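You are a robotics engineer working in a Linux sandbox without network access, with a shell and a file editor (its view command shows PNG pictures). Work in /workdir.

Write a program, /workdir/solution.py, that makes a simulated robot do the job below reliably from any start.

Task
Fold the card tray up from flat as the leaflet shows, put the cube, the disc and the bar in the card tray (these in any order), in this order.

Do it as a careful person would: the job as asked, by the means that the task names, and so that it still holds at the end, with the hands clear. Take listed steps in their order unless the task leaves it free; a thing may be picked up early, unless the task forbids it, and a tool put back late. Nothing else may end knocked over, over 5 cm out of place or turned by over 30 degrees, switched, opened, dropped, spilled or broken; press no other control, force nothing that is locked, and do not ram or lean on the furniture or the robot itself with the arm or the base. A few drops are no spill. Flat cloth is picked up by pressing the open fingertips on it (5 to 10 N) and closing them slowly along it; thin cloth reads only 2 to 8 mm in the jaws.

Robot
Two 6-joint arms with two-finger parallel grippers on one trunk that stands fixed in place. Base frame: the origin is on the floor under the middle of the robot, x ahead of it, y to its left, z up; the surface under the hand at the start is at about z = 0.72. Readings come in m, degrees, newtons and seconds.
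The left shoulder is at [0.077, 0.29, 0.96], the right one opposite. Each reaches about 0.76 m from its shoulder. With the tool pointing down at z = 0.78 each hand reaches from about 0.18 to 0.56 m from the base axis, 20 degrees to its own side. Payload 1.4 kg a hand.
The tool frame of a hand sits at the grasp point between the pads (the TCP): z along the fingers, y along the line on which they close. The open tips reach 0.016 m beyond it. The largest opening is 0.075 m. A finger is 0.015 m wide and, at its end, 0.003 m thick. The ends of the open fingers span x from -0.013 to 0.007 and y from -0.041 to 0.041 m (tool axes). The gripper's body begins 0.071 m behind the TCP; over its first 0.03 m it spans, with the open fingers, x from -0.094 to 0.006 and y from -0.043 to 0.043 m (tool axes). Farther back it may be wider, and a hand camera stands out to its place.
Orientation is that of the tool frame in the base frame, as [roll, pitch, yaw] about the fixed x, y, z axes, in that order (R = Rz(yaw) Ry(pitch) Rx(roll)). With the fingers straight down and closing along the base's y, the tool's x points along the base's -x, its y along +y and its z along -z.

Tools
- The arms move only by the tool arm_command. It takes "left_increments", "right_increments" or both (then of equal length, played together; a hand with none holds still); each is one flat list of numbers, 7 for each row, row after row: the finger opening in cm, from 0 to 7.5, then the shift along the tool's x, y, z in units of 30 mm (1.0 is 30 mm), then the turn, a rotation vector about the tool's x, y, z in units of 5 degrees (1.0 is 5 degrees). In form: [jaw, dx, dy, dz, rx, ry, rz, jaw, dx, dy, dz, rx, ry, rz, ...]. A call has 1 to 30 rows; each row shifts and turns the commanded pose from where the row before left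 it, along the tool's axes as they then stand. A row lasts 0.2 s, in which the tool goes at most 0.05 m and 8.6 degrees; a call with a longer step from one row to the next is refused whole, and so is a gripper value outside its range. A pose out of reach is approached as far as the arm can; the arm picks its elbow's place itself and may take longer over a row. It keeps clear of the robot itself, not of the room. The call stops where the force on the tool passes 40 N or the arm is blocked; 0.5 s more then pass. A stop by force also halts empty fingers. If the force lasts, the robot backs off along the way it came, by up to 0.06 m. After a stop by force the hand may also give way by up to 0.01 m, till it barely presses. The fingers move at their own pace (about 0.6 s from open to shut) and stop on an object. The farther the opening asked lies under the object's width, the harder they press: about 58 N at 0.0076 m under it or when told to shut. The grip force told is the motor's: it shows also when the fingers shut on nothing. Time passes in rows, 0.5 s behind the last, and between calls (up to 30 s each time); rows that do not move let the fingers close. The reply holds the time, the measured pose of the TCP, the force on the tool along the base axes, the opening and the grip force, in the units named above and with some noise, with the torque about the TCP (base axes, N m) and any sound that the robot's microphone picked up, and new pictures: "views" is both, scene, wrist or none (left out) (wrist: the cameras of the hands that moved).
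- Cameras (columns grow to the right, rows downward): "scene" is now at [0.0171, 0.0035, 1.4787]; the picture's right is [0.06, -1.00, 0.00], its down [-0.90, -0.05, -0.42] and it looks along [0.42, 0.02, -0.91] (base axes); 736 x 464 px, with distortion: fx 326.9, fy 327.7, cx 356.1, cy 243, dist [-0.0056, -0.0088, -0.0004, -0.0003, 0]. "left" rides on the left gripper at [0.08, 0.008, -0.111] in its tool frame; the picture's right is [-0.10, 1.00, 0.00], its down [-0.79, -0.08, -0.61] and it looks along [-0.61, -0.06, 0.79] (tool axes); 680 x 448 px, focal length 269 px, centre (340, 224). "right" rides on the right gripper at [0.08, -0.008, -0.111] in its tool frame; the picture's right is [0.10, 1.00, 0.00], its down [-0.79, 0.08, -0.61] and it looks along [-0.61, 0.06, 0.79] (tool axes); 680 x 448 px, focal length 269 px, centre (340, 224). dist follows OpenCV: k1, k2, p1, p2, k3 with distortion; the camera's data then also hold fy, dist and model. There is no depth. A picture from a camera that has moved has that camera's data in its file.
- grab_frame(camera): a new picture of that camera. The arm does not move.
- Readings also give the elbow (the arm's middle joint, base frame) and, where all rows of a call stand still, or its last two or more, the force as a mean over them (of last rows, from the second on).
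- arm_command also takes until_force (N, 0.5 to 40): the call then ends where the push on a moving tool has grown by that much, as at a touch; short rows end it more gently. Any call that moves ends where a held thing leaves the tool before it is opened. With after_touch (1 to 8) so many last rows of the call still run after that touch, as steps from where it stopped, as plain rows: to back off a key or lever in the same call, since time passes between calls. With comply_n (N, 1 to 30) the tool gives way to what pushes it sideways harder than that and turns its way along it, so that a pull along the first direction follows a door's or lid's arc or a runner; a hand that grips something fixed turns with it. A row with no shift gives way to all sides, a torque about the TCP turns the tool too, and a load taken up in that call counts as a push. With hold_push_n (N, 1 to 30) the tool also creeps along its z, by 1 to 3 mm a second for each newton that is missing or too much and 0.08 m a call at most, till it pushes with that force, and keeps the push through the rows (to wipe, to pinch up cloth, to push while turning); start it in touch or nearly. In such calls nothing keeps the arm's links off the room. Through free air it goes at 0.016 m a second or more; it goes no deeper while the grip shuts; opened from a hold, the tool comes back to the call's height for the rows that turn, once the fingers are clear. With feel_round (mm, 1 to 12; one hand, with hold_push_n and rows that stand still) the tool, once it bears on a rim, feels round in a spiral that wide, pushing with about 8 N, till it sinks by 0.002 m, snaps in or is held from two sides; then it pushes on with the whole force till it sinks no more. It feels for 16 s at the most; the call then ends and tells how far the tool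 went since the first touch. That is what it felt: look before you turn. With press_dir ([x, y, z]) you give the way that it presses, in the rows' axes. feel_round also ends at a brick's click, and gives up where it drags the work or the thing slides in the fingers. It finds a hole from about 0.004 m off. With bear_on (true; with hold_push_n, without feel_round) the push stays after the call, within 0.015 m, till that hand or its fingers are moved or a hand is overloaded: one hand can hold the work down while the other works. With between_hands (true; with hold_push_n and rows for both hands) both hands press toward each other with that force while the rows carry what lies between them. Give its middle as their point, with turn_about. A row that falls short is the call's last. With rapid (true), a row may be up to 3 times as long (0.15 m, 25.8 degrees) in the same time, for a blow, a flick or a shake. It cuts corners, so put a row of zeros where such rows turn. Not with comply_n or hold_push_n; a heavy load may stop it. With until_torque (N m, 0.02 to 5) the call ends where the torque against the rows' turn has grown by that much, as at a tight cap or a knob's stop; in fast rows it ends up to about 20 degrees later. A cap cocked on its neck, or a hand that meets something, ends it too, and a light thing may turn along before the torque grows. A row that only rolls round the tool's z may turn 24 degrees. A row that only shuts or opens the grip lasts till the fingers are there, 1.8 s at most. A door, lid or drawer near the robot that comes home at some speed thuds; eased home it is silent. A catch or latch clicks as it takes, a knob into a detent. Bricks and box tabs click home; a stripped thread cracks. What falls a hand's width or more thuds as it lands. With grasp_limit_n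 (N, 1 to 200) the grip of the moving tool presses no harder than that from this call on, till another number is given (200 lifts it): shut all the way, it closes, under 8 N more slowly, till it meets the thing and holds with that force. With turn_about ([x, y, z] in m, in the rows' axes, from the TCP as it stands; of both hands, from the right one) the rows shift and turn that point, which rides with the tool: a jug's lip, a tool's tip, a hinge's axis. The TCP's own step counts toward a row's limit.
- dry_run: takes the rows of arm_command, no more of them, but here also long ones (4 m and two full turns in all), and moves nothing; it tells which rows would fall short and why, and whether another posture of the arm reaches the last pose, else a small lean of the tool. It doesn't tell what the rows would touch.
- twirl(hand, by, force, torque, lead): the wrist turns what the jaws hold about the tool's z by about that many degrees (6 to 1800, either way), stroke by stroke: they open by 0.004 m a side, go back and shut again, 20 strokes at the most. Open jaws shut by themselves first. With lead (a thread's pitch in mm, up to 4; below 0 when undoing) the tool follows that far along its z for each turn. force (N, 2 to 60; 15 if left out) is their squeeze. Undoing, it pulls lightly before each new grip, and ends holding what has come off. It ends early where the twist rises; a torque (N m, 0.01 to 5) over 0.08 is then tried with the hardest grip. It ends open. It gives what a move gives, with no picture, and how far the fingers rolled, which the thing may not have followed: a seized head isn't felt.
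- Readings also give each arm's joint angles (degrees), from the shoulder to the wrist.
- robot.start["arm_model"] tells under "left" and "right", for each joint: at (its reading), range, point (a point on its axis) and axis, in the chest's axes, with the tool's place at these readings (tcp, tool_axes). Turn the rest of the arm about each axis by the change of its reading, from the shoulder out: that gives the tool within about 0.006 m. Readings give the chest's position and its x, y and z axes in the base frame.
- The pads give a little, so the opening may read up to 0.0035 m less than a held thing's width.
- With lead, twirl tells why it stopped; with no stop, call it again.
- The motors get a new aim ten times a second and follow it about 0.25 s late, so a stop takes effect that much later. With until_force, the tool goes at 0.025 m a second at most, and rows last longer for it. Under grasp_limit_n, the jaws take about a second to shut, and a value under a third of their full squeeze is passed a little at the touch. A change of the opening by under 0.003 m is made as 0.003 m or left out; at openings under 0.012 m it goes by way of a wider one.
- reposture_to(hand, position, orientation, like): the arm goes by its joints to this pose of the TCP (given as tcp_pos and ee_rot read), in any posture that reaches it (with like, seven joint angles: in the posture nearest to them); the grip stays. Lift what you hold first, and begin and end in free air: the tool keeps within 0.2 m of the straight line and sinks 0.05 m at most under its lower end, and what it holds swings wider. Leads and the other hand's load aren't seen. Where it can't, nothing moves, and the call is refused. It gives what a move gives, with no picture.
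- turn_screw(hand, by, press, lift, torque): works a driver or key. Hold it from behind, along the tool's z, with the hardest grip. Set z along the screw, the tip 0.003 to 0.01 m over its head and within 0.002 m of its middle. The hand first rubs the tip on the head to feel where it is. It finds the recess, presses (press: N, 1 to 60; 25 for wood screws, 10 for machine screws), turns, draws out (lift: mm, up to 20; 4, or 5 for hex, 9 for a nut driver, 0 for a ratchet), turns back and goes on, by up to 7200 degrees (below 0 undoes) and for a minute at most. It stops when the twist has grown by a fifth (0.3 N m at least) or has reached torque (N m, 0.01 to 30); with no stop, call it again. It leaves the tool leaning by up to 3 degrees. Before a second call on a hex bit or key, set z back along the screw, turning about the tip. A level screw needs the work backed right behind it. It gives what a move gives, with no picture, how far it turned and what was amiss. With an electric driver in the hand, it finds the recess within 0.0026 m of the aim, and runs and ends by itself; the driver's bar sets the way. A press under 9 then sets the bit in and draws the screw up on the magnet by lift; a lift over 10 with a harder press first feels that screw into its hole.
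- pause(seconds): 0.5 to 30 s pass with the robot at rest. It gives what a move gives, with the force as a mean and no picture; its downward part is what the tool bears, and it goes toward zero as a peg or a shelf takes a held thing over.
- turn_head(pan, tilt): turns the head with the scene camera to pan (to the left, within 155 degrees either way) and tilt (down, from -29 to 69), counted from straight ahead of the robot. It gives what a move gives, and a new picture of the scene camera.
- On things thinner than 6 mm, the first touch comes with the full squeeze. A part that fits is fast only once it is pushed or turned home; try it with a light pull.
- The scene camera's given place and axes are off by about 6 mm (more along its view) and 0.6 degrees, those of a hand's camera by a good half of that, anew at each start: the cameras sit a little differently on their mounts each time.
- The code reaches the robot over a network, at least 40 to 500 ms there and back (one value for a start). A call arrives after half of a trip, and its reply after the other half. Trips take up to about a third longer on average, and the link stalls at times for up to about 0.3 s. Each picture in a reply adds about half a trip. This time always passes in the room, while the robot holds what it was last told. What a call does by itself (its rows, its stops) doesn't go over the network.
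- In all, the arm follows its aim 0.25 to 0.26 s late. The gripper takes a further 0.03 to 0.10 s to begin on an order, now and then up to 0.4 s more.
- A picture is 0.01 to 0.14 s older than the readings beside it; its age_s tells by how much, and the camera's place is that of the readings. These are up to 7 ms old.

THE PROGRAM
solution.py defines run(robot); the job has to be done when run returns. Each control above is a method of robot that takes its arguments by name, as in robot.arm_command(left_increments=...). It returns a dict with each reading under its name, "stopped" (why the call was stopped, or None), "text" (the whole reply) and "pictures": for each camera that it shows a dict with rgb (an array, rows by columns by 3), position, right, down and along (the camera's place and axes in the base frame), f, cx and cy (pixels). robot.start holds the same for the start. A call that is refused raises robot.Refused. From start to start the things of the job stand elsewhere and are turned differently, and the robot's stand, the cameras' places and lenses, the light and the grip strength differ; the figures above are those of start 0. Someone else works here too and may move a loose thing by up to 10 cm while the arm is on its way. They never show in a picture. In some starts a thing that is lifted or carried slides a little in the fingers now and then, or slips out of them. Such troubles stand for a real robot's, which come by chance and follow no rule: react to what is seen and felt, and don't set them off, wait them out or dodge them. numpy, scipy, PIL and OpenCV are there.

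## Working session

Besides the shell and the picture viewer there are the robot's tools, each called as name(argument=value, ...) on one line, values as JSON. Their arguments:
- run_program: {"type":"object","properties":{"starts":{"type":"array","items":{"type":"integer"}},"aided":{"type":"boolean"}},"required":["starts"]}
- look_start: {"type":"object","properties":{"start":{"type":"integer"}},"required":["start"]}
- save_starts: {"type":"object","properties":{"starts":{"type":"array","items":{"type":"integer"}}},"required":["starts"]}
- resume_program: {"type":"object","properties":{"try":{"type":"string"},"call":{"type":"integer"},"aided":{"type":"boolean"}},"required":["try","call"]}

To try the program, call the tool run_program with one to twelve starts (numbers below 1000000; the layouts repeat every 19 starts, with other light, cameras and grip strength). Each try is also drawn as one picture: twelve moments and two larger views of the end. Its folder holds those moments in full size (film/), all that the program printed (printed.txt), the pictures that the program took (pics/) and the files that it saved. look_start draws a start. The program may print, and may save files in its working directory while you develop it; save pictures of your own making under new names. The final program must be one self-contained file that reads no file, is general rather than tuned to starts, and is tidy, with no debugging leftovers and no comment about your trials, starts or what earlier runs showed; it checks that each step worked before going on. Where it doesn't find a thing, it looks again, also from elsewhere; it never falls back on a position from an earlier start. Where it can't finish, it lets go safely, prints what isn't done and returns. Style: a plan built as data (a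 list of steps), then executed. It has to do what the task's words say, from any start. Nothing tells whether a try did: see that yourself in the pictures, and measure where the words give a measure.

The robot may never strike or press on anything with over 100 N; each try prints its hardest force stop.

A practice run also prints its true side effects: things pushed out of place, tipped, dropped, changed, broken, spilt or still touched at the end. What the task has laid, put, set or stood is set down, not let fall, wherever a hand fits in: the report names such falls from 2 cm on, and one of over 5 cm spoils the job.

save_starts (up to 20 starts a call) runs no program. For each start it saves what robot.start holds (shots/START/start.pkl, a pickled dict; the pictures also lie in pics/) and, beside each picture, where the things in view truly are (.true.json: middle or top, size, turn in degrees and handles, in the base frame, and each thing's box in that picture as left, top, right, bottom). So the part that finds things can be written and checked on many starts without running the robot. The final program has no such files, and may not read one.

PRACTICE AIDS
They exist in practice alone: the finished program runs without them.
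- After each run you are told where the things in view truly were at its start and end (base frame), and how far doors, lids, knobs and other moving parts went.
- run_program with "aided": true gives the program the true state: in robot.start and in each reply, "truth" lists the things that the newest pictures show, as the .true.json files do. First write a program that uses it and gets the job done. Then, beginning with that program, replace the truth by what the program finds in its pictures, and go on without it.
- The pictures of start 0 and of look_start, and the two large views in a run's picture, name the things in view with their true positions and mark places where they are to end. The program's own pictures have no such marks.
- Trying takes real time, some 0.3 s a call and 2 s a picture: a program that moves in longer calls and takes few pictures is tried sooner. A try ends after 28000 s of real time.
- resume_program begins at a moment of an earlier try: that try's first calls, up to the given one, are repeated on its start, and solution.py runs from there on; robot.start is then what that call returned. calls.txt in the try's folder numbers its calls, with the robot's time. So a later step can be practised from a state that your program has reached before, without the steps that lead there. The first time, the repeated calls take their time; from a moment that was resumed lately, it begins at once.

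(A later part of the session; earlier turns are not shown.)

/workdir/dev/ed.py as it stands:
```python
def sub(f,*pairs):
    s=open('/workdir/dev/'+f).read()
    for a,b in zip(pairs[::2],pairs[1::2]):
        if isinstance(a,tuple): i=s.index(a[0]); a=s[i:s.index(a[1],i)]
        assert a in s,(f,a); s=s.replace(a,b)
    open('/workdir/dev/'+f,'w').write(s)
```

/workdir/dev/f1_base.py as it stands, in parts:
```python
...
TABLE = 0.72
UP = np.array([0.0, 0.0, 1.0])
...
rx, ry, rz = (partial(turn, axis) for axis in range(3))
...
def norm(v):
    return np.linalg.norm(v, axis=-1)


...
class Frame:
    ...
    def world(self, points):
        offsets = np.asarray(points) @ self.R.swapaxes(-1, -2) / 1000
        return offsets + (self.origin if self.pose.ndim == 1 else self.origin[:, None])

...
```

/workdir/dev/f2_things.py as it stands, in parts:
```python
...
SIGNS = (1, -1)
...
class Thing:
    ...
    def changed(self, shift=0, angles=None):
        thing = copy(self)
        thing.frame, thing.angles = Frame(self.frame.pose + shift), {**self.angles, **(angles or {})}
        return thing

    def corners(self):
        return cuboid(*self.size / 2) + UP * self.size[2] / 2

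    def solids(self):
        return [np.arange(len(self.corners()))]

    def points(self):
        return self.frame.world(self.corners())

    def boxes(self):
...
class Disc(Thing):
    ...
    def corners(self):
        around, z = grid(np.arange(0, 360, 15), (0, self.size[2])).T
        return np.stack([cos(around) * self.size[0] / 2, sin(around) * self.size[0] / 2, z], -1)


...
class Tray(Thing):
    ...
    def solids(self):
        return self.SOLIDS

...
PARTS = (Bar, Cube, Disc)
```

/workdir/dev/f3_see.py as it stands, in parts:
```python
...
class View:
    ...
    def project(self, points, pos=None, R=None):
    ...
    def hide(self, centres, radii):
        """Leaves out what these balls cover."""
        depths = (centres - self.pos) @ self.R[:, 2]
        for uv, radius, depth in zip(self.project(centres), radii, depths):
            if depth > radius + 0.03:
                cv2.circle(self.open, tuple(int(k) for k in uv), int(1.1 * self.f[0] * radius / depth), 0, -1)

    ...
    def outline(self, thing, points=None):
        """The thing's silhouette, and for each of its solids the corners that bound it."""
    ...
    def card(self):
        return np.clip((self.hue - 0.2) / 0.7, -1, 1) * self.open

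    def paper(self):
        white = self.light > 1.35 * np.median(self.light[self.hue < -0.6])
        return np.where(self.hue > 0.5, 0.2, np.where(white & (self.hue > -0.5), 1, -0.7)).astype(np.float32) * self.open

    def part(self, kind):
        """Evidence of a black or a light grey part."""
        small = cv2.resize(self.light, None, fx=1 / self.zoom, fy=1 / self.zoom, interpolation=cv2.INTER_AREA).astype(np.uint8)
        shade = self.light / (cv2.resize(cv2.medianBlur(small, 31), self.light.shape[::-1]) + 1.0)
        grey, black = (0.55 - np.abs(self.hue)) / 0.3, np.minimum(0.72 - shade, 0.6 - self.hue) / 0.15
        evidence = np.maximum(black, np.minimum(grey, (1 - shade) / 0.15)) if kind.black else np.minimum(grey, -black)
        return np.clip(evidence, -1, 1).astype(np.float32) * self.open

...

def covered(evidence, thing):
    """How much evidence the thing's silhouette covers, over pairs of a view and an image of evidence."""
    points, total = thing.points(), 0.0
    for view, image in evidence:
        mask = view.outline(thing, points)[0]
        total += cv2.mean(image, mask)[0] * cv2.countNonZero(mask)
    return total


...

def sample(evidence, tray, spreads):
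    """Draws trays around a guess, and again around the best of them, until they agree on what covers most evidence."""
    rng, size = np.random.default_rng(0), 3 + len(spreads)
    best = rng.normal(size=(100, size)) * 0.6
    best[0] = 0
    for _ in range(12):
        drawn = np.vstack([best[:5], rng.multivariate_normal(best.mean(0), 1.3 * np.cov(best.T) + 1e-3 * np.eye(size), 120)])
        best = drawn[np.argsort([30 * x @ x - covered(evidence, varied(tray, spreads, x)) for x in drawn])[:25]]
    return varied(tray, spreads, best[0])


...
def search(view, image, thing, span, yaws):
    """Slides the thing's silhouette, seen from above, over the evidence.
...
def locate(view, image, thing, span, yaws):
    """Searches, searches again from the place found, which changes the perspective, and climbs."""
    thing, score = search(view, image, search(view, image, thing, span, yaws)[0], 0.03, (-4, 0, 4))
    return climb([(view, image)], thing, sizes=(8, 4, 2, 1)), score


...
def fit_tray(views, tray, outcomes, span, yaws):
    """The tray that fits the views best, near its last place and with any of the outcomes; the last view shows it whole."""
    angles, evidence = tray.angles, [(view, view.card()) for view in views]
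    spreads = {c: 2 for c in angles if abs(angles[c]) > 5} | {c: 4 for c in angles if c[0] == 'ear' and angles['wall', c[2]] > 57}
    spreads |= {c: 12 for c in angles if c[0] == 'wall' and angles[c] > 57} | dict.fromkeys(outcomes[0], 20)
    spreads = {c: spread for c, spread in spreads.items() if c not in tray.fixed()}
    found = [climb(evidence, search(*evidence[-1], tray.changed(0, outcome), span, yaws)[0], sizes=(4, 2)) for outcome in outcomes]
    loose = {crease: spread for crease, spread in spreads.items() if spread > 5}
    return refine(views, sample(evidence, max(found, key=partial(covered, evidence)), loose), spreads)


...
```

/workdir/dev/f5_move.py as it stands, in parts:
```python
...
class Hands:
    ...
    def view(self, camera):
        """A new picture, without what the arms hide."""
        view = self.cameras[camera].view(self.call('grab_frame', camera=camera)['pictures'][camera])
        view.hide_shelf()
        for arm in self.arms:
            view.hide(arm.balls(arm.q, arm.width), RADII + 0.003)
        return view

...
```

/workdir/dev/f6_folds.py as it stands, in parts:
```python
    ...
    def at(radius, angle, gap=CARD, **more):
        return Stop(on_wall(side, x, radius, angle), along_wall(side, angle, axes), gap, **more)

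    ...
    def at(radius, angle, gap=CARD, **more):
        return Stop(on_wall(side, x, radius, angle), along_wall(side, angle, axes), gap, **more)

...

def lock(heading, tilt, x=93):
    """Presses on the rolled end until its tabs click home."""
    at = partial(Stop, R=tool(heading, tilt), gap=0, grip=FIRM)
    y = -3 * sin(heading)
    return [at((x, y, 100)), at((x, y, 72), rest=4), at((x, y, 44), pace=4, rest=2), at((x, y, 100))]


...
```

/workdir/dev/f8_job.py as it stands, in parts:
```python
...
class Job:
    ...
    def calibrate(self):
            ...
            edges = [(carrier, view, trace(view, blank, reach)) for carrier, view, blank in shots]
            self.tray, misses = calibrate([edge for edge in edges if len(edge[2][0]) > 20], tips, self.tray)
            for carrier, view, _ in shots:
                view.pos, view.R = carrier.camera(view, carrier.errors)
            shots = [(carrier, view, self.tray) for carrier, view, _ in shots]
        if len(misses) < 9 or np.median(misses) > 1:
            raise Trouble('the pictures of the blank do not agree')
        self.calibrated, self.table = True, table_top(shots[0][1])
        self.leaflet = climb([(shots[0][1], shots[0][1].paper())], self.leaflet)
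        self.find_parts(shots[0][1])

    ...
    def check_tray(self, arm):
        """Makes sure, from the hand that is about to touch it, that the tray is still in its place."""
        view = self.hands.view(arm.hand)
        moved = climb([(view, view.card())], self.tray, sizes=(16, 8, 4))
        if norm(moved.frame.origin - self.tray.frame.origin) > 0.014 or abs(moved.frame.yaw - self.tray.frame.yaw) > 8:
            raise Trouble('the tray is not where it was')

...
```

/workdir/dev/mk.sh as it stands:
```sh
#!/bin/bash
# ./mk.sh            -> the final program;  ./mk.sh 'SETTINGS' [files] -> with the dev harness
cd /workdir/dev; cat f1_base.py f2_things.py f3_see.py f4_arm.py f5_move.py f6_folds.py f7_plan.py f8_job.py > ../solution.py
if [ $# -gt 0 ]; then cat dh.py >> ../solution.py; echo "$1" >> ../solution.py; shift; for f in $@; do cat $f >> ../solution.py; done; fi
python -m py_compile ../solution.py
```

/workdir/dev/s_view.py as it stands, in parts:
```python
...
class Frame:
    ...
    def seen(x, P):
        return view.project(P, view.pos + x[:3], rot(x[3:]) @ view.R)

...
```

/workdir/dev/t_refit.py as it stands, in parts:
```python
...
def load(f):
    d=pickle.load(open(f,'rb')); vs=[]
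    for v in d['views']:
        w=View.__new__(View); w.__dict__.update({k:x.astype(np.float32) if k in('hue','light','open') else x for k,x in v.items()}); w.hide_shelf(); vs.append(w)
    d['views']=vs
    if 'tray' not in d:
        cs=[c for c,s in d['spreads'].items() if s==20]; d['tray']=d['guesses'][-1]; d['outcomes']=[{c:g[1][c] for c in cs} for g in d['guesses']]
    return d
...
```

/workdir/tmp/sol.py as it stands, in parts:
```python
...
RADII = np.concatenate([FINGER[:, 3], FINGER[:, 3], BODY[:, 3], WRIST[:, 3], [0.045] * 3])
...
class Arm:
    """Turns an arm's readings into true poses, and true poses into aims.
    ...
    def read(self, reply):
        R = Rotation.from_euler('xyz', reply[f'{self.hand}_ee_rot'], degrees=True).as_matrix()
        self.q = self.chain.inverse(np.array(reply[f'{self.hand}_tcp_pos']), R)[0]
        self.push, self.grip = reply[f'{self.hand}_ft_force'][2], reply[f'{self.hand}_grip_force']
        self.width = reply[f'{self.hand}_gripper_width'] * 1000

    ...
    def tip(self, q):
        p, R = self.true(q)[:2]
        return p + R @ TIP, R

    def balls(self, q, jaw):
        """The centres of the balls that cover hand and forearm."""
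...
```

resume_program(try="070_start0", call=427, aided=true)

```text
start 0: the program ran to its end; ended at 1432 s after 21 calls; force stops 0; side effects: none; picture: runs/074_start0/film.png
truly, at the start (base frame, m): card tray middle [0.326, -0.109, 0.721], turned -165.0 degrees; cube middle [0.438, 0.164, 0.736], turned 66.0 degrees; card tray inside top [0.327, -0.113, 0.723], turned -165.0 degrees; disc middle [0.531, 0.146, 0.73], turned 163.0 degrees; bar middle [0.557, 0.08, 0.729], turned 144.0 degrees; card tray front wall middle [0.303, -0.024, 0.721], turned to 0.0 degrees (shut 90.0, open 0.0); card tray back wall middle [0.348, -0.195, 0.721], turned to 0.0 degrees (shut 90.0, open 0.0); card tray right outer wall middle [0.205, -0.141, 0.721], turned to 0.0 degrees (shut 90.0, open 0.0); card tray left outer wall middle [0.446, -0.077, 0.721], turned to 0.0 degrees (shut 90.0, open 0.0); card tray right front ear middle [0.185, -0.057, 0.721], turned to 0.0 degrees (shut 90.0, open 0.0); card tray left front ear middle [0.421, 0.006, 0.721], turned to 0.0 degrees (shut 90.0, open 0.0); card tray right wall top middle [0.176, -0.149, 0.721], turned to 0.0 degrees (shut 90.0, open 0.0); card tray left wall top middle [0.475, -0.07, 0.721], turned to 0.0 degrees (shut 90.0, open 0.0); card tray right back ear middle [0.23, -0.225, 0.721], turned to 0.0 degrees (shut 90.0, open 0.0); card tray left back ear middle [0.466, -0.162, 0.721], turned to 0.0 degrees (shut 90.0, open 0.0); card tray right inner wall middle [0.147, -0.157, 0.721], turned to 0.0 degrees (shut 90.0, open 0.0)
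truly, at the end (base frame, m): card tray middle [0.334, -0.12, 0.721], turned 92.0 degrees; cube middle [0.438, 0.164, 0.736], turned 66.0 degrees; card tray inside top [0.33, -0.12, 0.723], turned 92.0 degrees; disc middle [0.531, 0.146, 0.73], turned 163.0 degrees; bar middle [0.557, 0.08, 0.729], turned 144.0 degrees; card tray left wall top middle [0.337, -0.215, 0.774], turned to 92.5 degrees (shut 90.0, open 0.0); black hose plug middle [0.174, -0.518, 0.727], turned 45.0 degrees; black air hose middle [0.076, -0.421, 0.724]; card tray left outer wall middle [0.337, -0.218, 0.748], turned to 89.5 degrees (shut 90.0, open 0.0); card tray left inner wall middle [0.337, -0.211, 0.748], turned to 86.8 degrees (shut 90.0, open 0.0); red hose plug middle [0.148, -0.558, 0.727], turned 45.0 degrees; red air hose middle [0.043, -0.453, 0.724]; card tray back wall middle [0.273, -0.122, 0.748], turned to 89.3 degrees (shut 90.0, open 0.0); yellow hose plug middle [0.115, -0.592, 0.727], turned 45.0 degrees; yellow air hose middle [0.01, -0.486, 0.724]; card tray right wall top middle [0.331, -0.025, 0.775], turned to 85.0 degrees (shut 90.0, open 0.0)
truly, parts that move: card tray front wall turns from 90 (shut) to 0 (open) degrees: 0 at the start, 0 to 89.2 on the way, 89.2 at the end; card tray back wall turns from 90 (shut) to 0 (open) degrees: 0 at the start, 0 to 89.3 on the way, 89.3 at the end; card tray right outer wall turns from 90 (shut) to 0 (open) degrees: 0 at the start, 0 to 90.5 on the way, 89.5 at the end; card tray left outer wall turns from 90 (shut) to 0 (open) degrees: 0 at the start, 0 to 89.5 on the way, 89.5 at the end; card tray right front ear turns from 90 (shut) to 0 (open) degrees: 0 at the start, 0 to 90.8 on the way, 89.5 at the end; card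 tray left front ear turns from 90 (shut) to 0 (open) degrees: 0 at the start, 0 to 0 on the way, 0 at the end; card tray right wall top turns from 90 (shut) to 0 (open) degrees: 0 at the start, 0 to 86.4 on the way, 85 at the end; card tray left wall top turns from 90 (shut) to 0 (open) degrees: 0 at the start, 0 to 92.5 on the way, 92.5 at the end
   [433] stopped in row 23 (left hand): the held thing left the tool; the commanded pose is now the measured one
   [440] heard: click, click
448 t1432 roll r2@429 l34@432 q1.00 (0.333,-0.120,92) err [-1.1  0.4] -0 e+- 90/90 e++ 90/90 o+ 90/90 t+ 90/85 i+ 90/94 
halt
```

```bash
cd /workdir/dev; ONLY='right' python lg.py 074 431 448 | cut -c1-150
```

```text
431 r 2 tip [-49.9  -2.5   0.7] h19 t30 r0 F [-1.2  0.6 23.4] jaw 40/39.7 g0 rfe=88 rbe=89 riw=65 row=51 rwt=52 
432 l 11 tip [119.7   7.6 124.2] h-83 t10 r-34 F [1.6 1.2 2.3] jaw 60/60.0 g0 riw=65 rwt=52 row=51 rbe=89 rfe=88 
433 l 30 tip [95.1  6.3 50.3] h-83 t10 r-32 F [ 0.2 -0.3  0.1] jaw 15/13.3 g3 rwt=58 row=88 riw=77 rbe=90 rfe=91 stopped in row 23 (left hand): the he
434 r 1 tip [-50.4  -0.3   0.2] h19 t31 r1 F [-0.4 -2.9 22. ] jaw 40/39.7 g0 rwt=58 row=88 riw=77 rbe=90 rfe=91 
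435 l 9 tip [92.2  7.1 43.7] h-83 t9 r-34 F [ 7.9  2.  13. ] jaw 15/13.9 g6 rwt=86 row=90 riw=75 rbe=90 rfe=91 
436 l P tip [92.   7.2 43.7] h-83 t9 r-34 F [ 7.9  2.3 12.4] jaw 0/13.9 g6  
437 l 26 tip [83.5  4.6 11.5] h-90 t12 r-1 F [5.4 3.4 2.7] jaw 34/32.5 g0 riw=84 row=87 rwt=70 rbe=89 rfe=89 
438 l 8 tip [94.   4.2 10.5] h-90 t12 r-0 F [-5.7 -4.2 -2.2] jaw 0/8.7 g38 row=90 riw=110 rwt=70 rbe=90 rfe=90 
439 l P tip [94.2  4.4 10.8] h-90 t12 r-0 F [-3.5 -2.6 -2.4] jaw 0/8.7 g37  
440 l 21 tip [95.3  5.8 12.7] h-90 t12 r0 F [ 1.9  3.6 14.6] jaw 8/9.3 g12 riw=101 row=90 rwt=80 rbe=90 rfe=90 
441 l P tip [95.2  5.7 12.7] h-90 t12 r0 F [ 2.7  3.  15.2] jaw 0/9.3 g12  
442 l 26 tip [90.   2.  97.4] h-90 t12 r-1 F [ 0.6 -0.  -2.7] jaw 0/0.0 g42 rwt=85 riw=94 row=90 rfe=90 rbe=90 
443 r 7 tip [-51.6  -2.8 127.1] h21 t29 r-1 F [-0.6 -0.1 -2.1] jaw 40/40.0 g0 rwt=85 riw=94 row=90 rfe=90 rbe=90 
444 r 21 tip [-257.4  115.5  239.6] h-118 t14 r0 F [-0.1 -1.9  1.4] jaw 75/75.1 g0 rwt=85 riw=94 row=90 rbe=90 
445 l 17 tip [111.2  17.1 102.2] h157 t20 r19 F [-3.9 -2.7 -2.3] jaw 75/75.1 g0 rwt=85 row=90 riw=94 
447 l 15 tip [392.3  91.8 235.6] h-106 t11 r1 F [-0.5 -1.7  0.5] jaw 75/75.1 g0 rwt=85 
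```

```bash
cd /workdir/dev; python - <<'E'
from ed import sub
sub('f6_folds.py',"def lock(heading, tilt, x=93):","def lock(heading, tilt, x=94):","at((x, y, 44), pace=4, rest=2)","at((x, y, 46), pace=4, rest=2, press=27)")
E
./mk.sh 'RESUME="074_start0/state_448.pkl"; FIRST=6; UNTIL=99; ACTS=6'
```

```text
(no output)
```

resume_program(try="074_start0", call=448, aided=true)

```text
start 0: the program ran to its end; ended at 1564 s after 50 calls; force stops 0; side effects: none; picture: runs/075_start0/film.png
truly, at the start (base frame, m): card tray middle [0.326, -0.109, 0.721], turned -165.0 degrees; cube middle [0.438, 0.164, 0.736], turned 66.0 degrees; card tray inside top [0.327, -0.113, 0.723], turned -165.0 degrees; disc middle [0.531, 0.146, 0.73], turned 163.0 degrees; bar middle [0.557, 0.08, 0.729], turned 144.0 degrees; card tray front wall middle [0.303, -0.024, 0.721], turned to 0.0 degrees (shut 90.0, open 0.0); card tray back wall middle [0.348, -0.195, 0.721], turned to 0.0 degrees (shut 90.0, open 0.0); card tray right outer wall middle [0.205, -0.141, 0.721], turned to 0.0 degrees (shut 90.0, open 0.0); card tray left outer wall middle [0.446, -0.077, 0.721], turned to 0.0 degrees (shut 90.0, open 0.0); card tray right front ear middle [0.185, -0.057, 0.721], turned to 0.0 degrees (shut 90.0, open 0.0); card tray left front ear middle [0.421, 0.006, 0.721], turned to 0.0 degrees (shut 90.0, open 0.0); card tray right wall top middle [0.176, -0.149, 0.721], turned to 0.0 degrees (shut 90.0, open 0.0); card tray left wall top middle [0.475, -0.07, 0.721], turned to 0.0 degrees (shut 90.0, open 0.0); card tray right back ear middle [0.23, -0.225, 0.721], turned to 0.0 degrees (shut 90.0, open 0.0); card tray left back ear middle [0.466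, -0.162, 0.721], turned to 0.0 degrees (shut 90.0, open 0.0); card tray right inner wall middle [0.147, -0.157, 0.721], turned to 0.0 degrees (shut 90.0, open 0.0)
truly, at the end (base frame, m): card tray middle [0.334, -0.12, 0.721], turned 92.0 degrees; cube middle [0.331, -0.07, 0.739], turned 77.0 degrees; card tray inside top [0.33, -0.12, 0.723], turned 92.0 degrees; disc middle [0.553, 0.193, 0.73], turned 178.0 degrees; bar middle [0.335, -0.12, 0.732], turned 92.0 degrees; card tray left wall top middle [0.337, -0.215, 0.774], turned to 92.5 degrees (shut 90.0, open 0.0); black hose plug middle [0.174, -0.518, 0.727], turned 45.0 degrees; black air hose middle [0.076, -0.421, 0.724]; card tray left outer wall middle [0.337, -0.218, 0.748], turned to 89.5 degrees (shut 90.0, open 0.0); card tray left inner wall middle [0.337, -0.211, 0.748], turned to 86.8 degrees (shut 90.0, open 0.0); red hose plug middle [0.148, -0.558, 0.727], turned 45.0 degrees; red air hose middle [0.043, -0.453, 0.724]; yellow hose plug middle [0.115, -0.592, 0.727], turned 45.0 degrees; card tray back wall middle [0.273, -0.122, 0.748], turned to 89.3 degrees (shut 90.0, open 0.0); yellow air hose middle [0.01, -0.486, 0.724]; black hose plug middle [-0.022, -0.322, 0.727], turned -135.0 degrees
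truly, parts that move: card tray front wall turns from 90 (shut) to 0 (open) degrees: 0 at the start, 0 to 89.2 on the way, 89.2 at the end; card tray back wall turns from 90 (shut) to 0 (open) degrees: 0 at the start, 0 to 89.3 on the way, 89.3 at the end; card tray right outer wall turns from 90 (shut) to 0 (open) degrees: 0 at the start, 0 to 90.5 on the way, 89.5 at the end; card tray left outer wall turns from 90 (shut) to 0 (open) degrees: 0 at the start, 0 to 89.5 on the way, 89.5 at the end; card tray right front ear turns from 90 (shut) to 0 (open) degrees: 0 at the start, 0 to 89.5 on the way, 89.5 at the end; card tray left front ear turns from 90 (shut) to 0 (open) degrees: 0 at the start, 0 to 89.5 on the way, 89.5 at the end; card tray right wall top turns from 90 (shut) to 0 (open) degrees: 0 at the start, 0 to 86.4 on the way, 85 at the end; card tray left wall top turns from 90 (shut) to 0 (open) degrees: 0 at the start, 0 to 92.5 on the way, 92.5 at the end
456 t1458 put l3@450 l13@451 q1.00 (0.333,-0.119,92) err [-0.7  1.4] -0 cube [-0.7  0.2]-4 disc [3.6 1.2]2 bar* [-4.1  1.4]-0
464 t1483 put l3@458 l12@459 q1.00 (0.333,-0.119,92) err [-0.6  1.3] -0 disc [3.6 1.2]2 bar* [-4.1  1.4]-0 cube* [ -3.6 -10.4]-0
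473 t1504 put l3@468 q1.00 (0.333,-0.119,92) err [-0.6  1.3] -0 bar* [-4.1  1.4]-0 cube* [ -3.6 -10.4]-0 disc [7.2 0.8]-5
put the disc in the tray: the disc is not in the grip
482 t1525 put l3@477 q1.00 (0.333,-0.119,92) err [-0.6  1.3] -0 bar* [-4.1  1.4]-0 cube* [ -3.6 -10.4]-0 disc [1.7 0.2]7
put the disc in the tray: the disc is not in the grip
491 t1546 put l3@486 q1.00 (0.333,-0.119,92) err [-0.7  1.3] -0 bar* [-4.1  1.4]-0 cube* [ -3.6 -10.4]-0 disc [ 0.9 -1. ]-1
put the disc in the tray: the disc is not in the grip
498 t1564 put l3@493 q1.00 (0.333,-0.119,92) err [-0.7  1.3] -0 bar* [-4.1  1.4]-0 cube* [ -3.6 -10.4]-0 disc [3.4 0.2]-4
put the disc in the tray: the disc is not in the grip
halt
```

```bash
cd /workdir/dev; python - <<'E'
import sys,pickle,numpy as np
exec(''.join(open(f'/workdir/dev/{f}.py').read() for f in 'f1_base f2_things f3_see f4_arm'.split()))
np.set_printoptions(precision=1,suppress=True,linewidth=200)
d=pickle.load(open('/workdir/runs/075_start0/state_464.pkl','rb')); arm=Arm(d['start'],'left'); arm.__dict__.update(d['arms'][0]); D=None
for n,name,kw,o in pickle.load(open('/workdir/runs/075_start0/log.pkl','rb')):
    if o.get('pictures'):
        for t in o['truth']:
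            if t['name']=='disc': D=np.array(t['centre']); S=t.get('size')
    if 'left_increments' in kw and D is not None:
        arm.read(o); p,R=arm.tip(arm.q); h,t,r=Rotation.from_matrix(R@np.diag([-1,1,-1])).as_euler('ZYX',degrees=True)
        print(n,len(kw['left_increments'])//7,'disc',D*1000,'tip',((p-D*(1,1,0))@rz(h)-UP*TABLE)*1000,f'h{h:.0f} t{-t:.0f} r{r:.0f}',f"w{arm.width:.1f} g{arm.grip:.0f}",o['left_ft_force'])
print(S)
E
ls ../runs/075_start0/pics | tr '\n' ' ' | sed 's/[0-9]*_[a-z]*.json//g'
```

```text
451 15 disc [531. 146. 730.] tip [22.9 67.   7. ] h-139 t0 r0 w17.4 g58 [8.4, -4.2, 3.5]
452 30 disc [531. 146. 730.] tip [206.9 258.6  73.6] h-177 t0 r0 w17.4 g58 [-4.8, 8.1, -1.7]
453 17 disc [531. 146. 730.] tip [203.9 260.   65.9] h-178 t0 r1 w39.4 g0 [0.0, -1.4, -3.1]
455 24 disc [531. 146. 730.] tip [-319.1   43.7  237. ] h-15 t12 r1 w75.1 g0 [1.7, -1.1, 2.0]
457 14 disc [531. 146. 730.] tip [ -2.1 -94.5  76.3] h-103 t0 r-0 w55.1 g0 [-5.6, 3.0, 0.5]
459 15 disc [531. 146. 730.] tip [-11.  -93.2  11.9] h-99 t-0 r-0 w32.8 g58 [2.8, -1.9, 6.0]
460 30 disc [531. 146. 730.] tip [ 251.7 -144.1   47.3] h-104 t0 r-0 w32.8 g58 [0.4, 1.6, -0.6]
461 14 disc [531. 146. 730.] tip [ 253.1 -143.9   71.4] h-104 t1 r0 w54.8 g0 [0.7, -1.7, -2.4]
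463 15 disc [531. 146. 730.] tip [-320.6   42.1  234.5] h-15 t11 r1 w74.8 g0 [3.0, -1.1, 1.4]
465 15 disc [531. 146. 730.] tip [-2.6  5.3 72.1] h-105 t23 r0 w67.6 g0 [-9.2, 2.1, 0.2]
467 3 disc [531. 146. 730.] tip [13.7 -3.2 68.4] h-106 t23 r-1 w67.6 g0 [9.6, -1.3, -1.7]
469 15 disc [531. 146. 730.] tip [15.4  0.9  8.4] h-106 t24 r-0 w0.0 g44 [-2.7, 0.7, 2.1]
470 5 disc [531. 146. 730.] tip [18.4  4.1  9.6] h-106 t24 r0 w29.9 g0 [-8.6, 3.3, 2.0]
471 11 disc [531. 146. 730.] tip [-31.3   5.  120.8] h-106 t24 r1 w29.9 g0 [-11.1, 1.2, -1.0]
472 15 disc [531. 146. 730.] tip [-321.    43.   236.5] h-15 t11 r0 w75.1 g0 [2.1, -1.4, 2.3]
474 16 disc [536. 154. 730.] tip [-6.   6.9 73.1] h-116 t23 r0 w67.9 g0 [-10.5, 1.8, -0.9]
476 3 disc [536. 154. 730.] tip [13.2 -3.7 67.7] h-117 t24 r-0 w67.9 g0 [10.5, -2.1, -1.2]
478 15 disc [536. 154. 730.] tip [14.2 -0.2  7.6] h-117 t24 r0 w0.0 g44 [-1.3, -0.6, 2.0]
479 5 disc [536. 154. 730.] tip [16.5  2.2  8.7] h-117 t24 r0 w29.9 g0 [-9.8, 2.6, 1.8]
480 11 disc [536. 154. 730.] tip [ 16.4   1.1 125.9] h-117 t24 r0 w29.9 g0 [5.6, -0.7, -0.6]
481 16 disc [536. 154. 730.] tip [-325.3   34.7  238. ] h-15 t11 r1 w74.8 g0 [2.8, -1.1, 2.1]
483 15 disc [548. 171. 730.] tip [-2.9  2.1 73.2] h-107 t23 r0 w67.9 g0 [-11.7, 2.8, -0.5]
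485 3 disc [548. 171. 730.] tip [12.2 -4.1 68.1] h-107 t23 r-0 w67.9 g0 [11.5, -2.1, -0.7]
487 15 disc [548. 171. 730.] tip [14.  -0.1  8.8] h-107 t24 r0 w0.0 g44 [-5.1, 0.4, 2.6]
488 5 disc [548. 171. 730.] tip [17.1  2.5 10.5] h-108 t24 r0 w29.9 g0 [-9.9, 0.9, 0.2]
489 11 disc [548. 171. 730.] tip [ 15.8   2.6 131.5] h-108 t24 r1 w29.9 g0 [-4.6, 0.6, 0.1]
490 15 disc [548. 171. 730.] tip [-332.2   12.9  234.9] h-15 t11 r1 w75.1 g0 [-0.9, 0.3, 0.9]
492 14 disc [553. 180. 730.] tip [ 0.6  2.7 71.8] h-91 t23 r0 w67.9 g0 [-8.9, 1.5, 0.0]
494 15 disc [553. 180. 730.] tip [15.3 -1.   8. ] h-92 t24 r0 w0.0 g41 [1.6, -0.7, 1.7]
495 5 disc [553. 180. 730.] tip [18.1 -0.7  8. ] h-92 t24 r0 w29.9 g0 [2.9, 0.0, 1.2]
496 11 disc [553. 180. 730.] tip [-32.2  -0.7 113. ] h-91 t24 r0 w29.9 g0 [1.8, -0.2, -2.4]
497 13 disc [553. 180. 730.] tip [-334.     4.   235.9] h-15 t11 r1 w74.5 g0 [1.7, 0.9, 1.4]
[0.046, 0.046, 0.02]
 510_scene.png  512_left.png  516_left.png  518_scene.png  520_left.png  524_left.png  526_scene.png  528_left.png  530_left.png  535_scene.png  537_left.png  539_left.png  544_scene.png  546_left.png  548_left.png  553_scene.png  555_left.png  560_scene.png 
```

```bash
cd /workdir/dev; cat ../runs/075_start0/pics/528_left.json | head -c 400; echo; cat > /workdir/tmp/q.py <<'E'
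import sys,pickle,json,numpy as np
exec(''.join(open(f'/workdir/dev/{f}.py').read() for f in 'f1_base f2_things f3_see f4_arm'.split()))
np.set_printoptions(precision=1,suppress=True,linewidth=200)
R_='/workdir/runs/075_start0/'
d=pickle.load(open(R_+'state_464.pkl','rb')); arm=Arm(d['start'],'left'); arm.__dict__.update(d['arms'][0])
L=[(n,o) for n,name,kw,o in pickle.load(open(R_+'log.pkl','rb')) if name=='grab_frame' and kw['camera']=='left']
import glob; F=sorted(glob.glob(R_+'pics/*left.png')); ims=[]
for (n,o),f,kind in zip(L,F,(Bar,Bar,Cube,Cube,Disc,Disc)):
    pic=json.load(open(f[:-3]+'json')); pic['rgb']=cv2.imread(f)[...,::-1]; arm.read(o); v=arm.view(pic); v.hide(arm.balls(arm.q,arm.width),RADII+.003)
    t=[t for t in o['truth'] if t['name']==kind.name][0]; P=kind((*t['centre'][:2],t['yaw']+90*(kind is Bar)))
    E=v.part(kind); seen,sc=locate(v,E,P,0.04,np.arange(-P.period/2,P.period/2,7.5)); print(n,kind.name,(seen.frame.pose-P.frame.pose)*(1000,1000,1),round(sc,2))
    im=np.clip(pic['rgb'][...,::-1]*1.5,0,255).astype(np.uint8).copy(); ev=cv2.cvtColor(((E+1)*127).astype(np.uint8),cv2.COLOR_GRAY2BGR)
    for th,c in((P,(0,255,0)),(seen,(0,0,255))):
        uv=v.project(th.points()); cv2.polylines(ev,[uv[v.outline(th)[1][0]].astype(np.int32)],True,c,1)
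    x,y=v.project(P.frame.origin).astype(int); sl=np.s_[max(y-110,0):max(y-110,0)+190,x-100:x+100]; ims.append(np.vstack([im[sl],ev[sl]]))
cv2.imwrite('/workdir/tmp/a.png',np.hstack(ims))
E
python /workdir/tmp/q.py
```

```text
{"position": [0.5688, 0.2626, 0.8803], "right": [0.9591, -0.2822, 0.0223], "down": [-0.1528, -0.4498, 0.8799], "along": [-0.2383, -0.8474, -0.4745], "f": 268.7, "cx": 340.0, "cy": 224.0, "age_s": 0.135}Traceback (most recent call last):
  File "/workdir/tmp/q.py", line 9, in <module>
    pic=json.load(open(f[:-3]+'json')); pic['rgb']=cv2.imread(f)[...,::-1]; arm.read(o); v=arm.view(pic); v.hide(arm.balls(arm.q,arm.width),RADII+.003)
                                                                            ~~~~~~~~^^^
  File "<string>", line 619, in read
KeyError: 'left_ee_rot'
```

View /workdir/tmp/a.png

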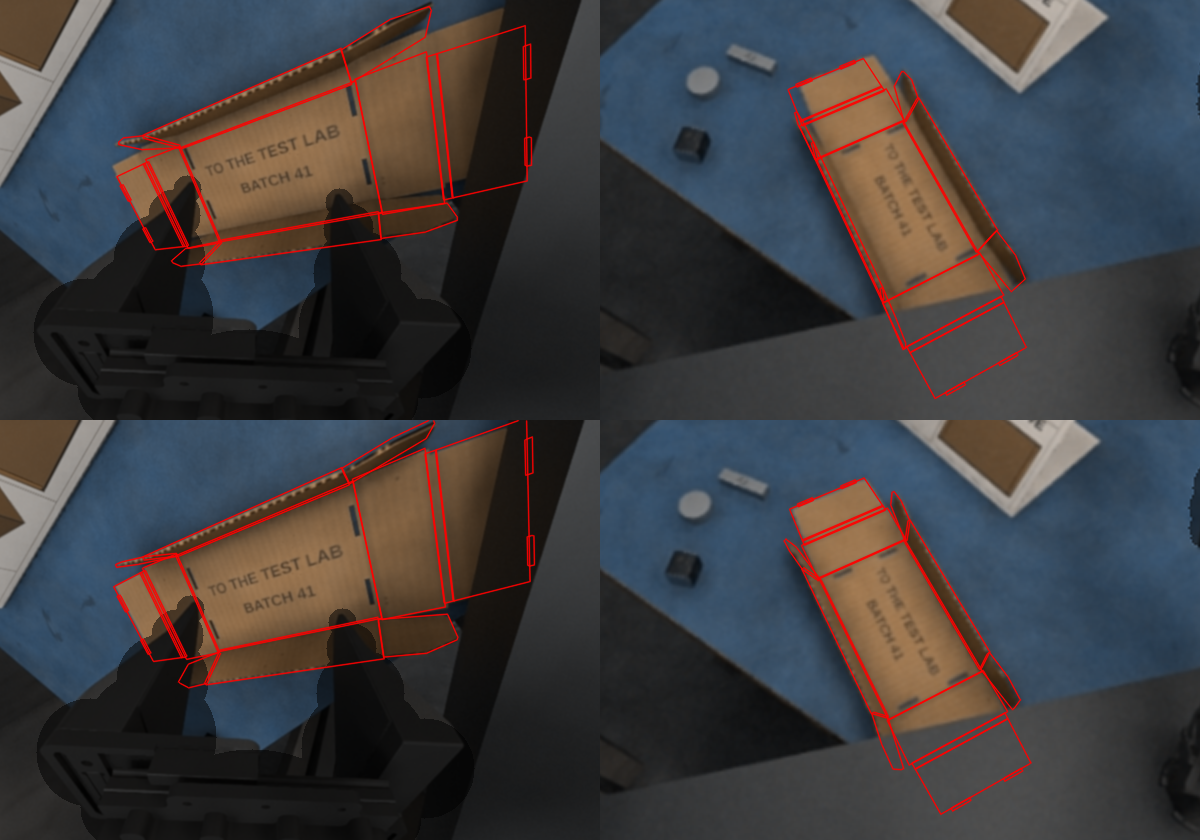

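```bash
cd /workdir/dev; python - <<'E'
s=open('/workdir/tmp/q.py').read()
s=s.replace("L=[(n,o) for n,name,kw,o in pickle.load(open(R_+'log.pkl','rb')) if name=='grab_frame' and kw['camera']=='left']","G=pickle.load(open(R_+'log.pkl','rb')); L=[(n,{**G[i-1][3],**o}) for i,(n,name,kw,o) in enumerate(G) if name=='grab_frame' and kw['camera']=='left']")
open('/workdir/tmp/q.py','w').write(s)
E
python /workdir/tmp/q.py
```

```text
450 bar [-2.  0.  0.] 0.74
454 bar [-4.  2.  0.] 0.87
458 cube [ 2.4  4.9 -3. ] 0.81
462 cube [ -3.8 -11.8   0. ] 0.57
466 disc [ -5.9 -13.7  -8.2] 0.52
468 disc [ -4.2 -12.1   1.6] 0.58
```

View /workdir/tmp/a.png

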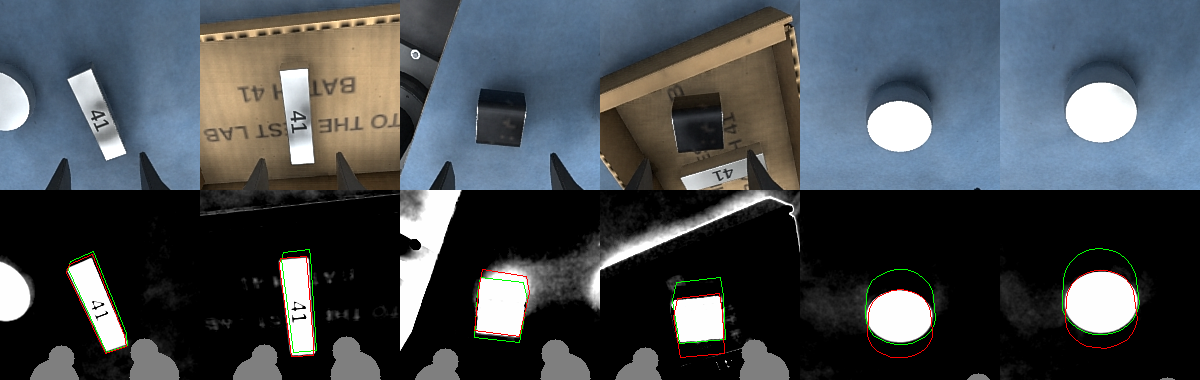

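```bash
cd /workdir/dev; python - <<'E'
from ed import sub
sub('f2_things.py',"""    def solids(self):
        return [np.arange(len(self.corners()))]
""","""    def solids(self):
        return [np.arange(len(self.corners()))]

    def top(self):
        return self.frame.world(self.corners() * (1, 1, 0) + UP * self.size[2])
""")
sub('f3_see.py',("def covered(","def sample("),'''def covered(evidence, thing, points=None):
    """How much evidence the thing's silhouette covers, over pairs of a view and an image of evidence."""
    points, total = thing.points() if points is None else points, 0.0
    for view, image in evidence:
        mask = view.outline(thing, points)[0]
        total += cv2.mean(image, mask)[0] * cv2.countNonZero(mask)
    return total


def fitness(view, image, thing):
    """The evidence that a thing covers. A part's sides mirror what lies around, so only its top counts against it."""
    if not isinstance(thing, PARTS):
        return partial(covered, [(view, image)])
    fitting, against = [(view, np.maximum(image, 0))], [(view, np.minimum(image, 0) + np.maximum(image, 0) / 2)]
    return lambda part: covered(fitting, part) / 2 + covered(against, part, part.top())


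def climb(score, thing, sizes=(16, 8, 4, 2, 1)):
    """Shifts and turns a thing in ever smaller steps while its score grows."""
    best, lever = score(thing), norm(thing.corners()[:, :2]).max()
    for size in sizes:
        for _ in range(12):
            before = best
            for step, sign in product((*thing.frame.R.T[:2] / 1000, UP * 70 / lever), SIGNS):
                trial = thing.changed(sign * size * step)
                best, thing = max((best, thing), (score(trial), trial), key=lambda pair: pair[0])
            if best == before:
                break
    return thing


''',"climb([(view, image)], thing, sizes=(8, 4, 2, 1))","climb(fitness(view, image, thing), thing, sizes=(8, 4, 2, 1))",
"climb(evidence, search(","climb(partial(covered, evidence), search(")
sub('f8_job.py',"climb([(shots[0][1], shots[0][1].paper())], self.leaflet)","climb(fitness(shots[0][1], shots[0][1].paper(), self.leaflet), self.leaflet)",
"climb([(view, view.card())], self.tray,","climb(fitness(view, view.card(), self.tray), self.tray,")
E
python /workdir/tmp/q.py; cat t_parts.py | head -30
```

```text
450 bar [0.6 1.8 0. ] 0.74
454 bar [-1.   2.1  0. ] 0.87
458 cube [3.2 6.8 0. ] 0.81
462 cube [-1.1 -0.1  0. ] 0.57
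466 disc [ -0.5   0.2 -29.5] 0.52
468 disc [-1.   0.1 10.8] 0.58
import pickle,time,sys
for f in ('f1_base','f2_things','f3_see','f4_arm'): exec(open(f+'.py').read())
np.set_printoptions(precision=1,suppress=True,linewidth=200)
ims=[]; out={}
for n in range(10):
    L=pickle.load(open(f'/workdir/runs/056_start{n}/log.pkl','rb')); s,d=L[0][2],L[-1][2]; truth={t['name']:t for t in s['truth']+d['truth']}
    v=View(d['pictures']['scene'],np.zeros(101)); t0=time.time()
    for h in HANDS:
        a=Arm(s,h); a.read(d); v.hide(a.balls(a.q,a.width),RADII+0.005)
    table=table_top(v)
    tr,sc=search(v,v.card(),Tray((0.42,-0.13,-135)),0.25,np.arange(-90,90,4))
    tr=climb([(v,v.card())],tr,sizes=(4,2)); tr,q=refine([v],tr,{})
    lf,sl=search(v,v.paper(),Leaflet((0.55,-0.25,-135)),0.3,np.arange(-45,46,5)); lf=climb([(v,v.paper())],lf); t1=time.time()
    mask=cv2.erode(v.outline(table)[0],np.ones((3,3)))*v.without(lf,4)*v.without(tr,1); parts=[]; txt=''
    for kind in PARTS:
        im=v.part(kind)*mask
        p,sp=search(v,im,kind((0.52,-0.02,0)),0.4,np.arange(0,kind.period,15)); p=climb([(v,im)],p,sizes=(4,2,1)); parts.append(p)
        t=truth.get(kind.name)
        txt+=f' {kind.name} {sp:.2f} '+(f"{(p.frame.pose[:2]-t['centre'][:2])*1000} {wrap(p.frame.yaw-t['yaw']-90,kind.period):.0f}" if t else '')
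    print(n,round(sc,2),round(q,2),round(sl,2),(tr.frame.pose[:2]-truth['card tray']['centre'][:2])*1000,txt,round(t1-t0,1),round(time.time()-t1,1))
    im=d['pictures']['scene']['rgb'].copy()
    for t in (tr,lf,table,*parts): cv2.drawContours(im,cv2.findContours(v.outline(t)[0],0,1)[0],-1,(255,0,255),1)
    ims.append(im[20:400,170:620])
ims+=[ims[0]*0]*2
cv2.imwrite('/workdir/tmp/a.png',cv2.resize(np.vstack([np.hstack(ims[i:i+4]) for i in range(0,12,4)]),None,fx=.8,fy=.8,interpolation=cv2.INTER_AREA)[...,::-1])
```

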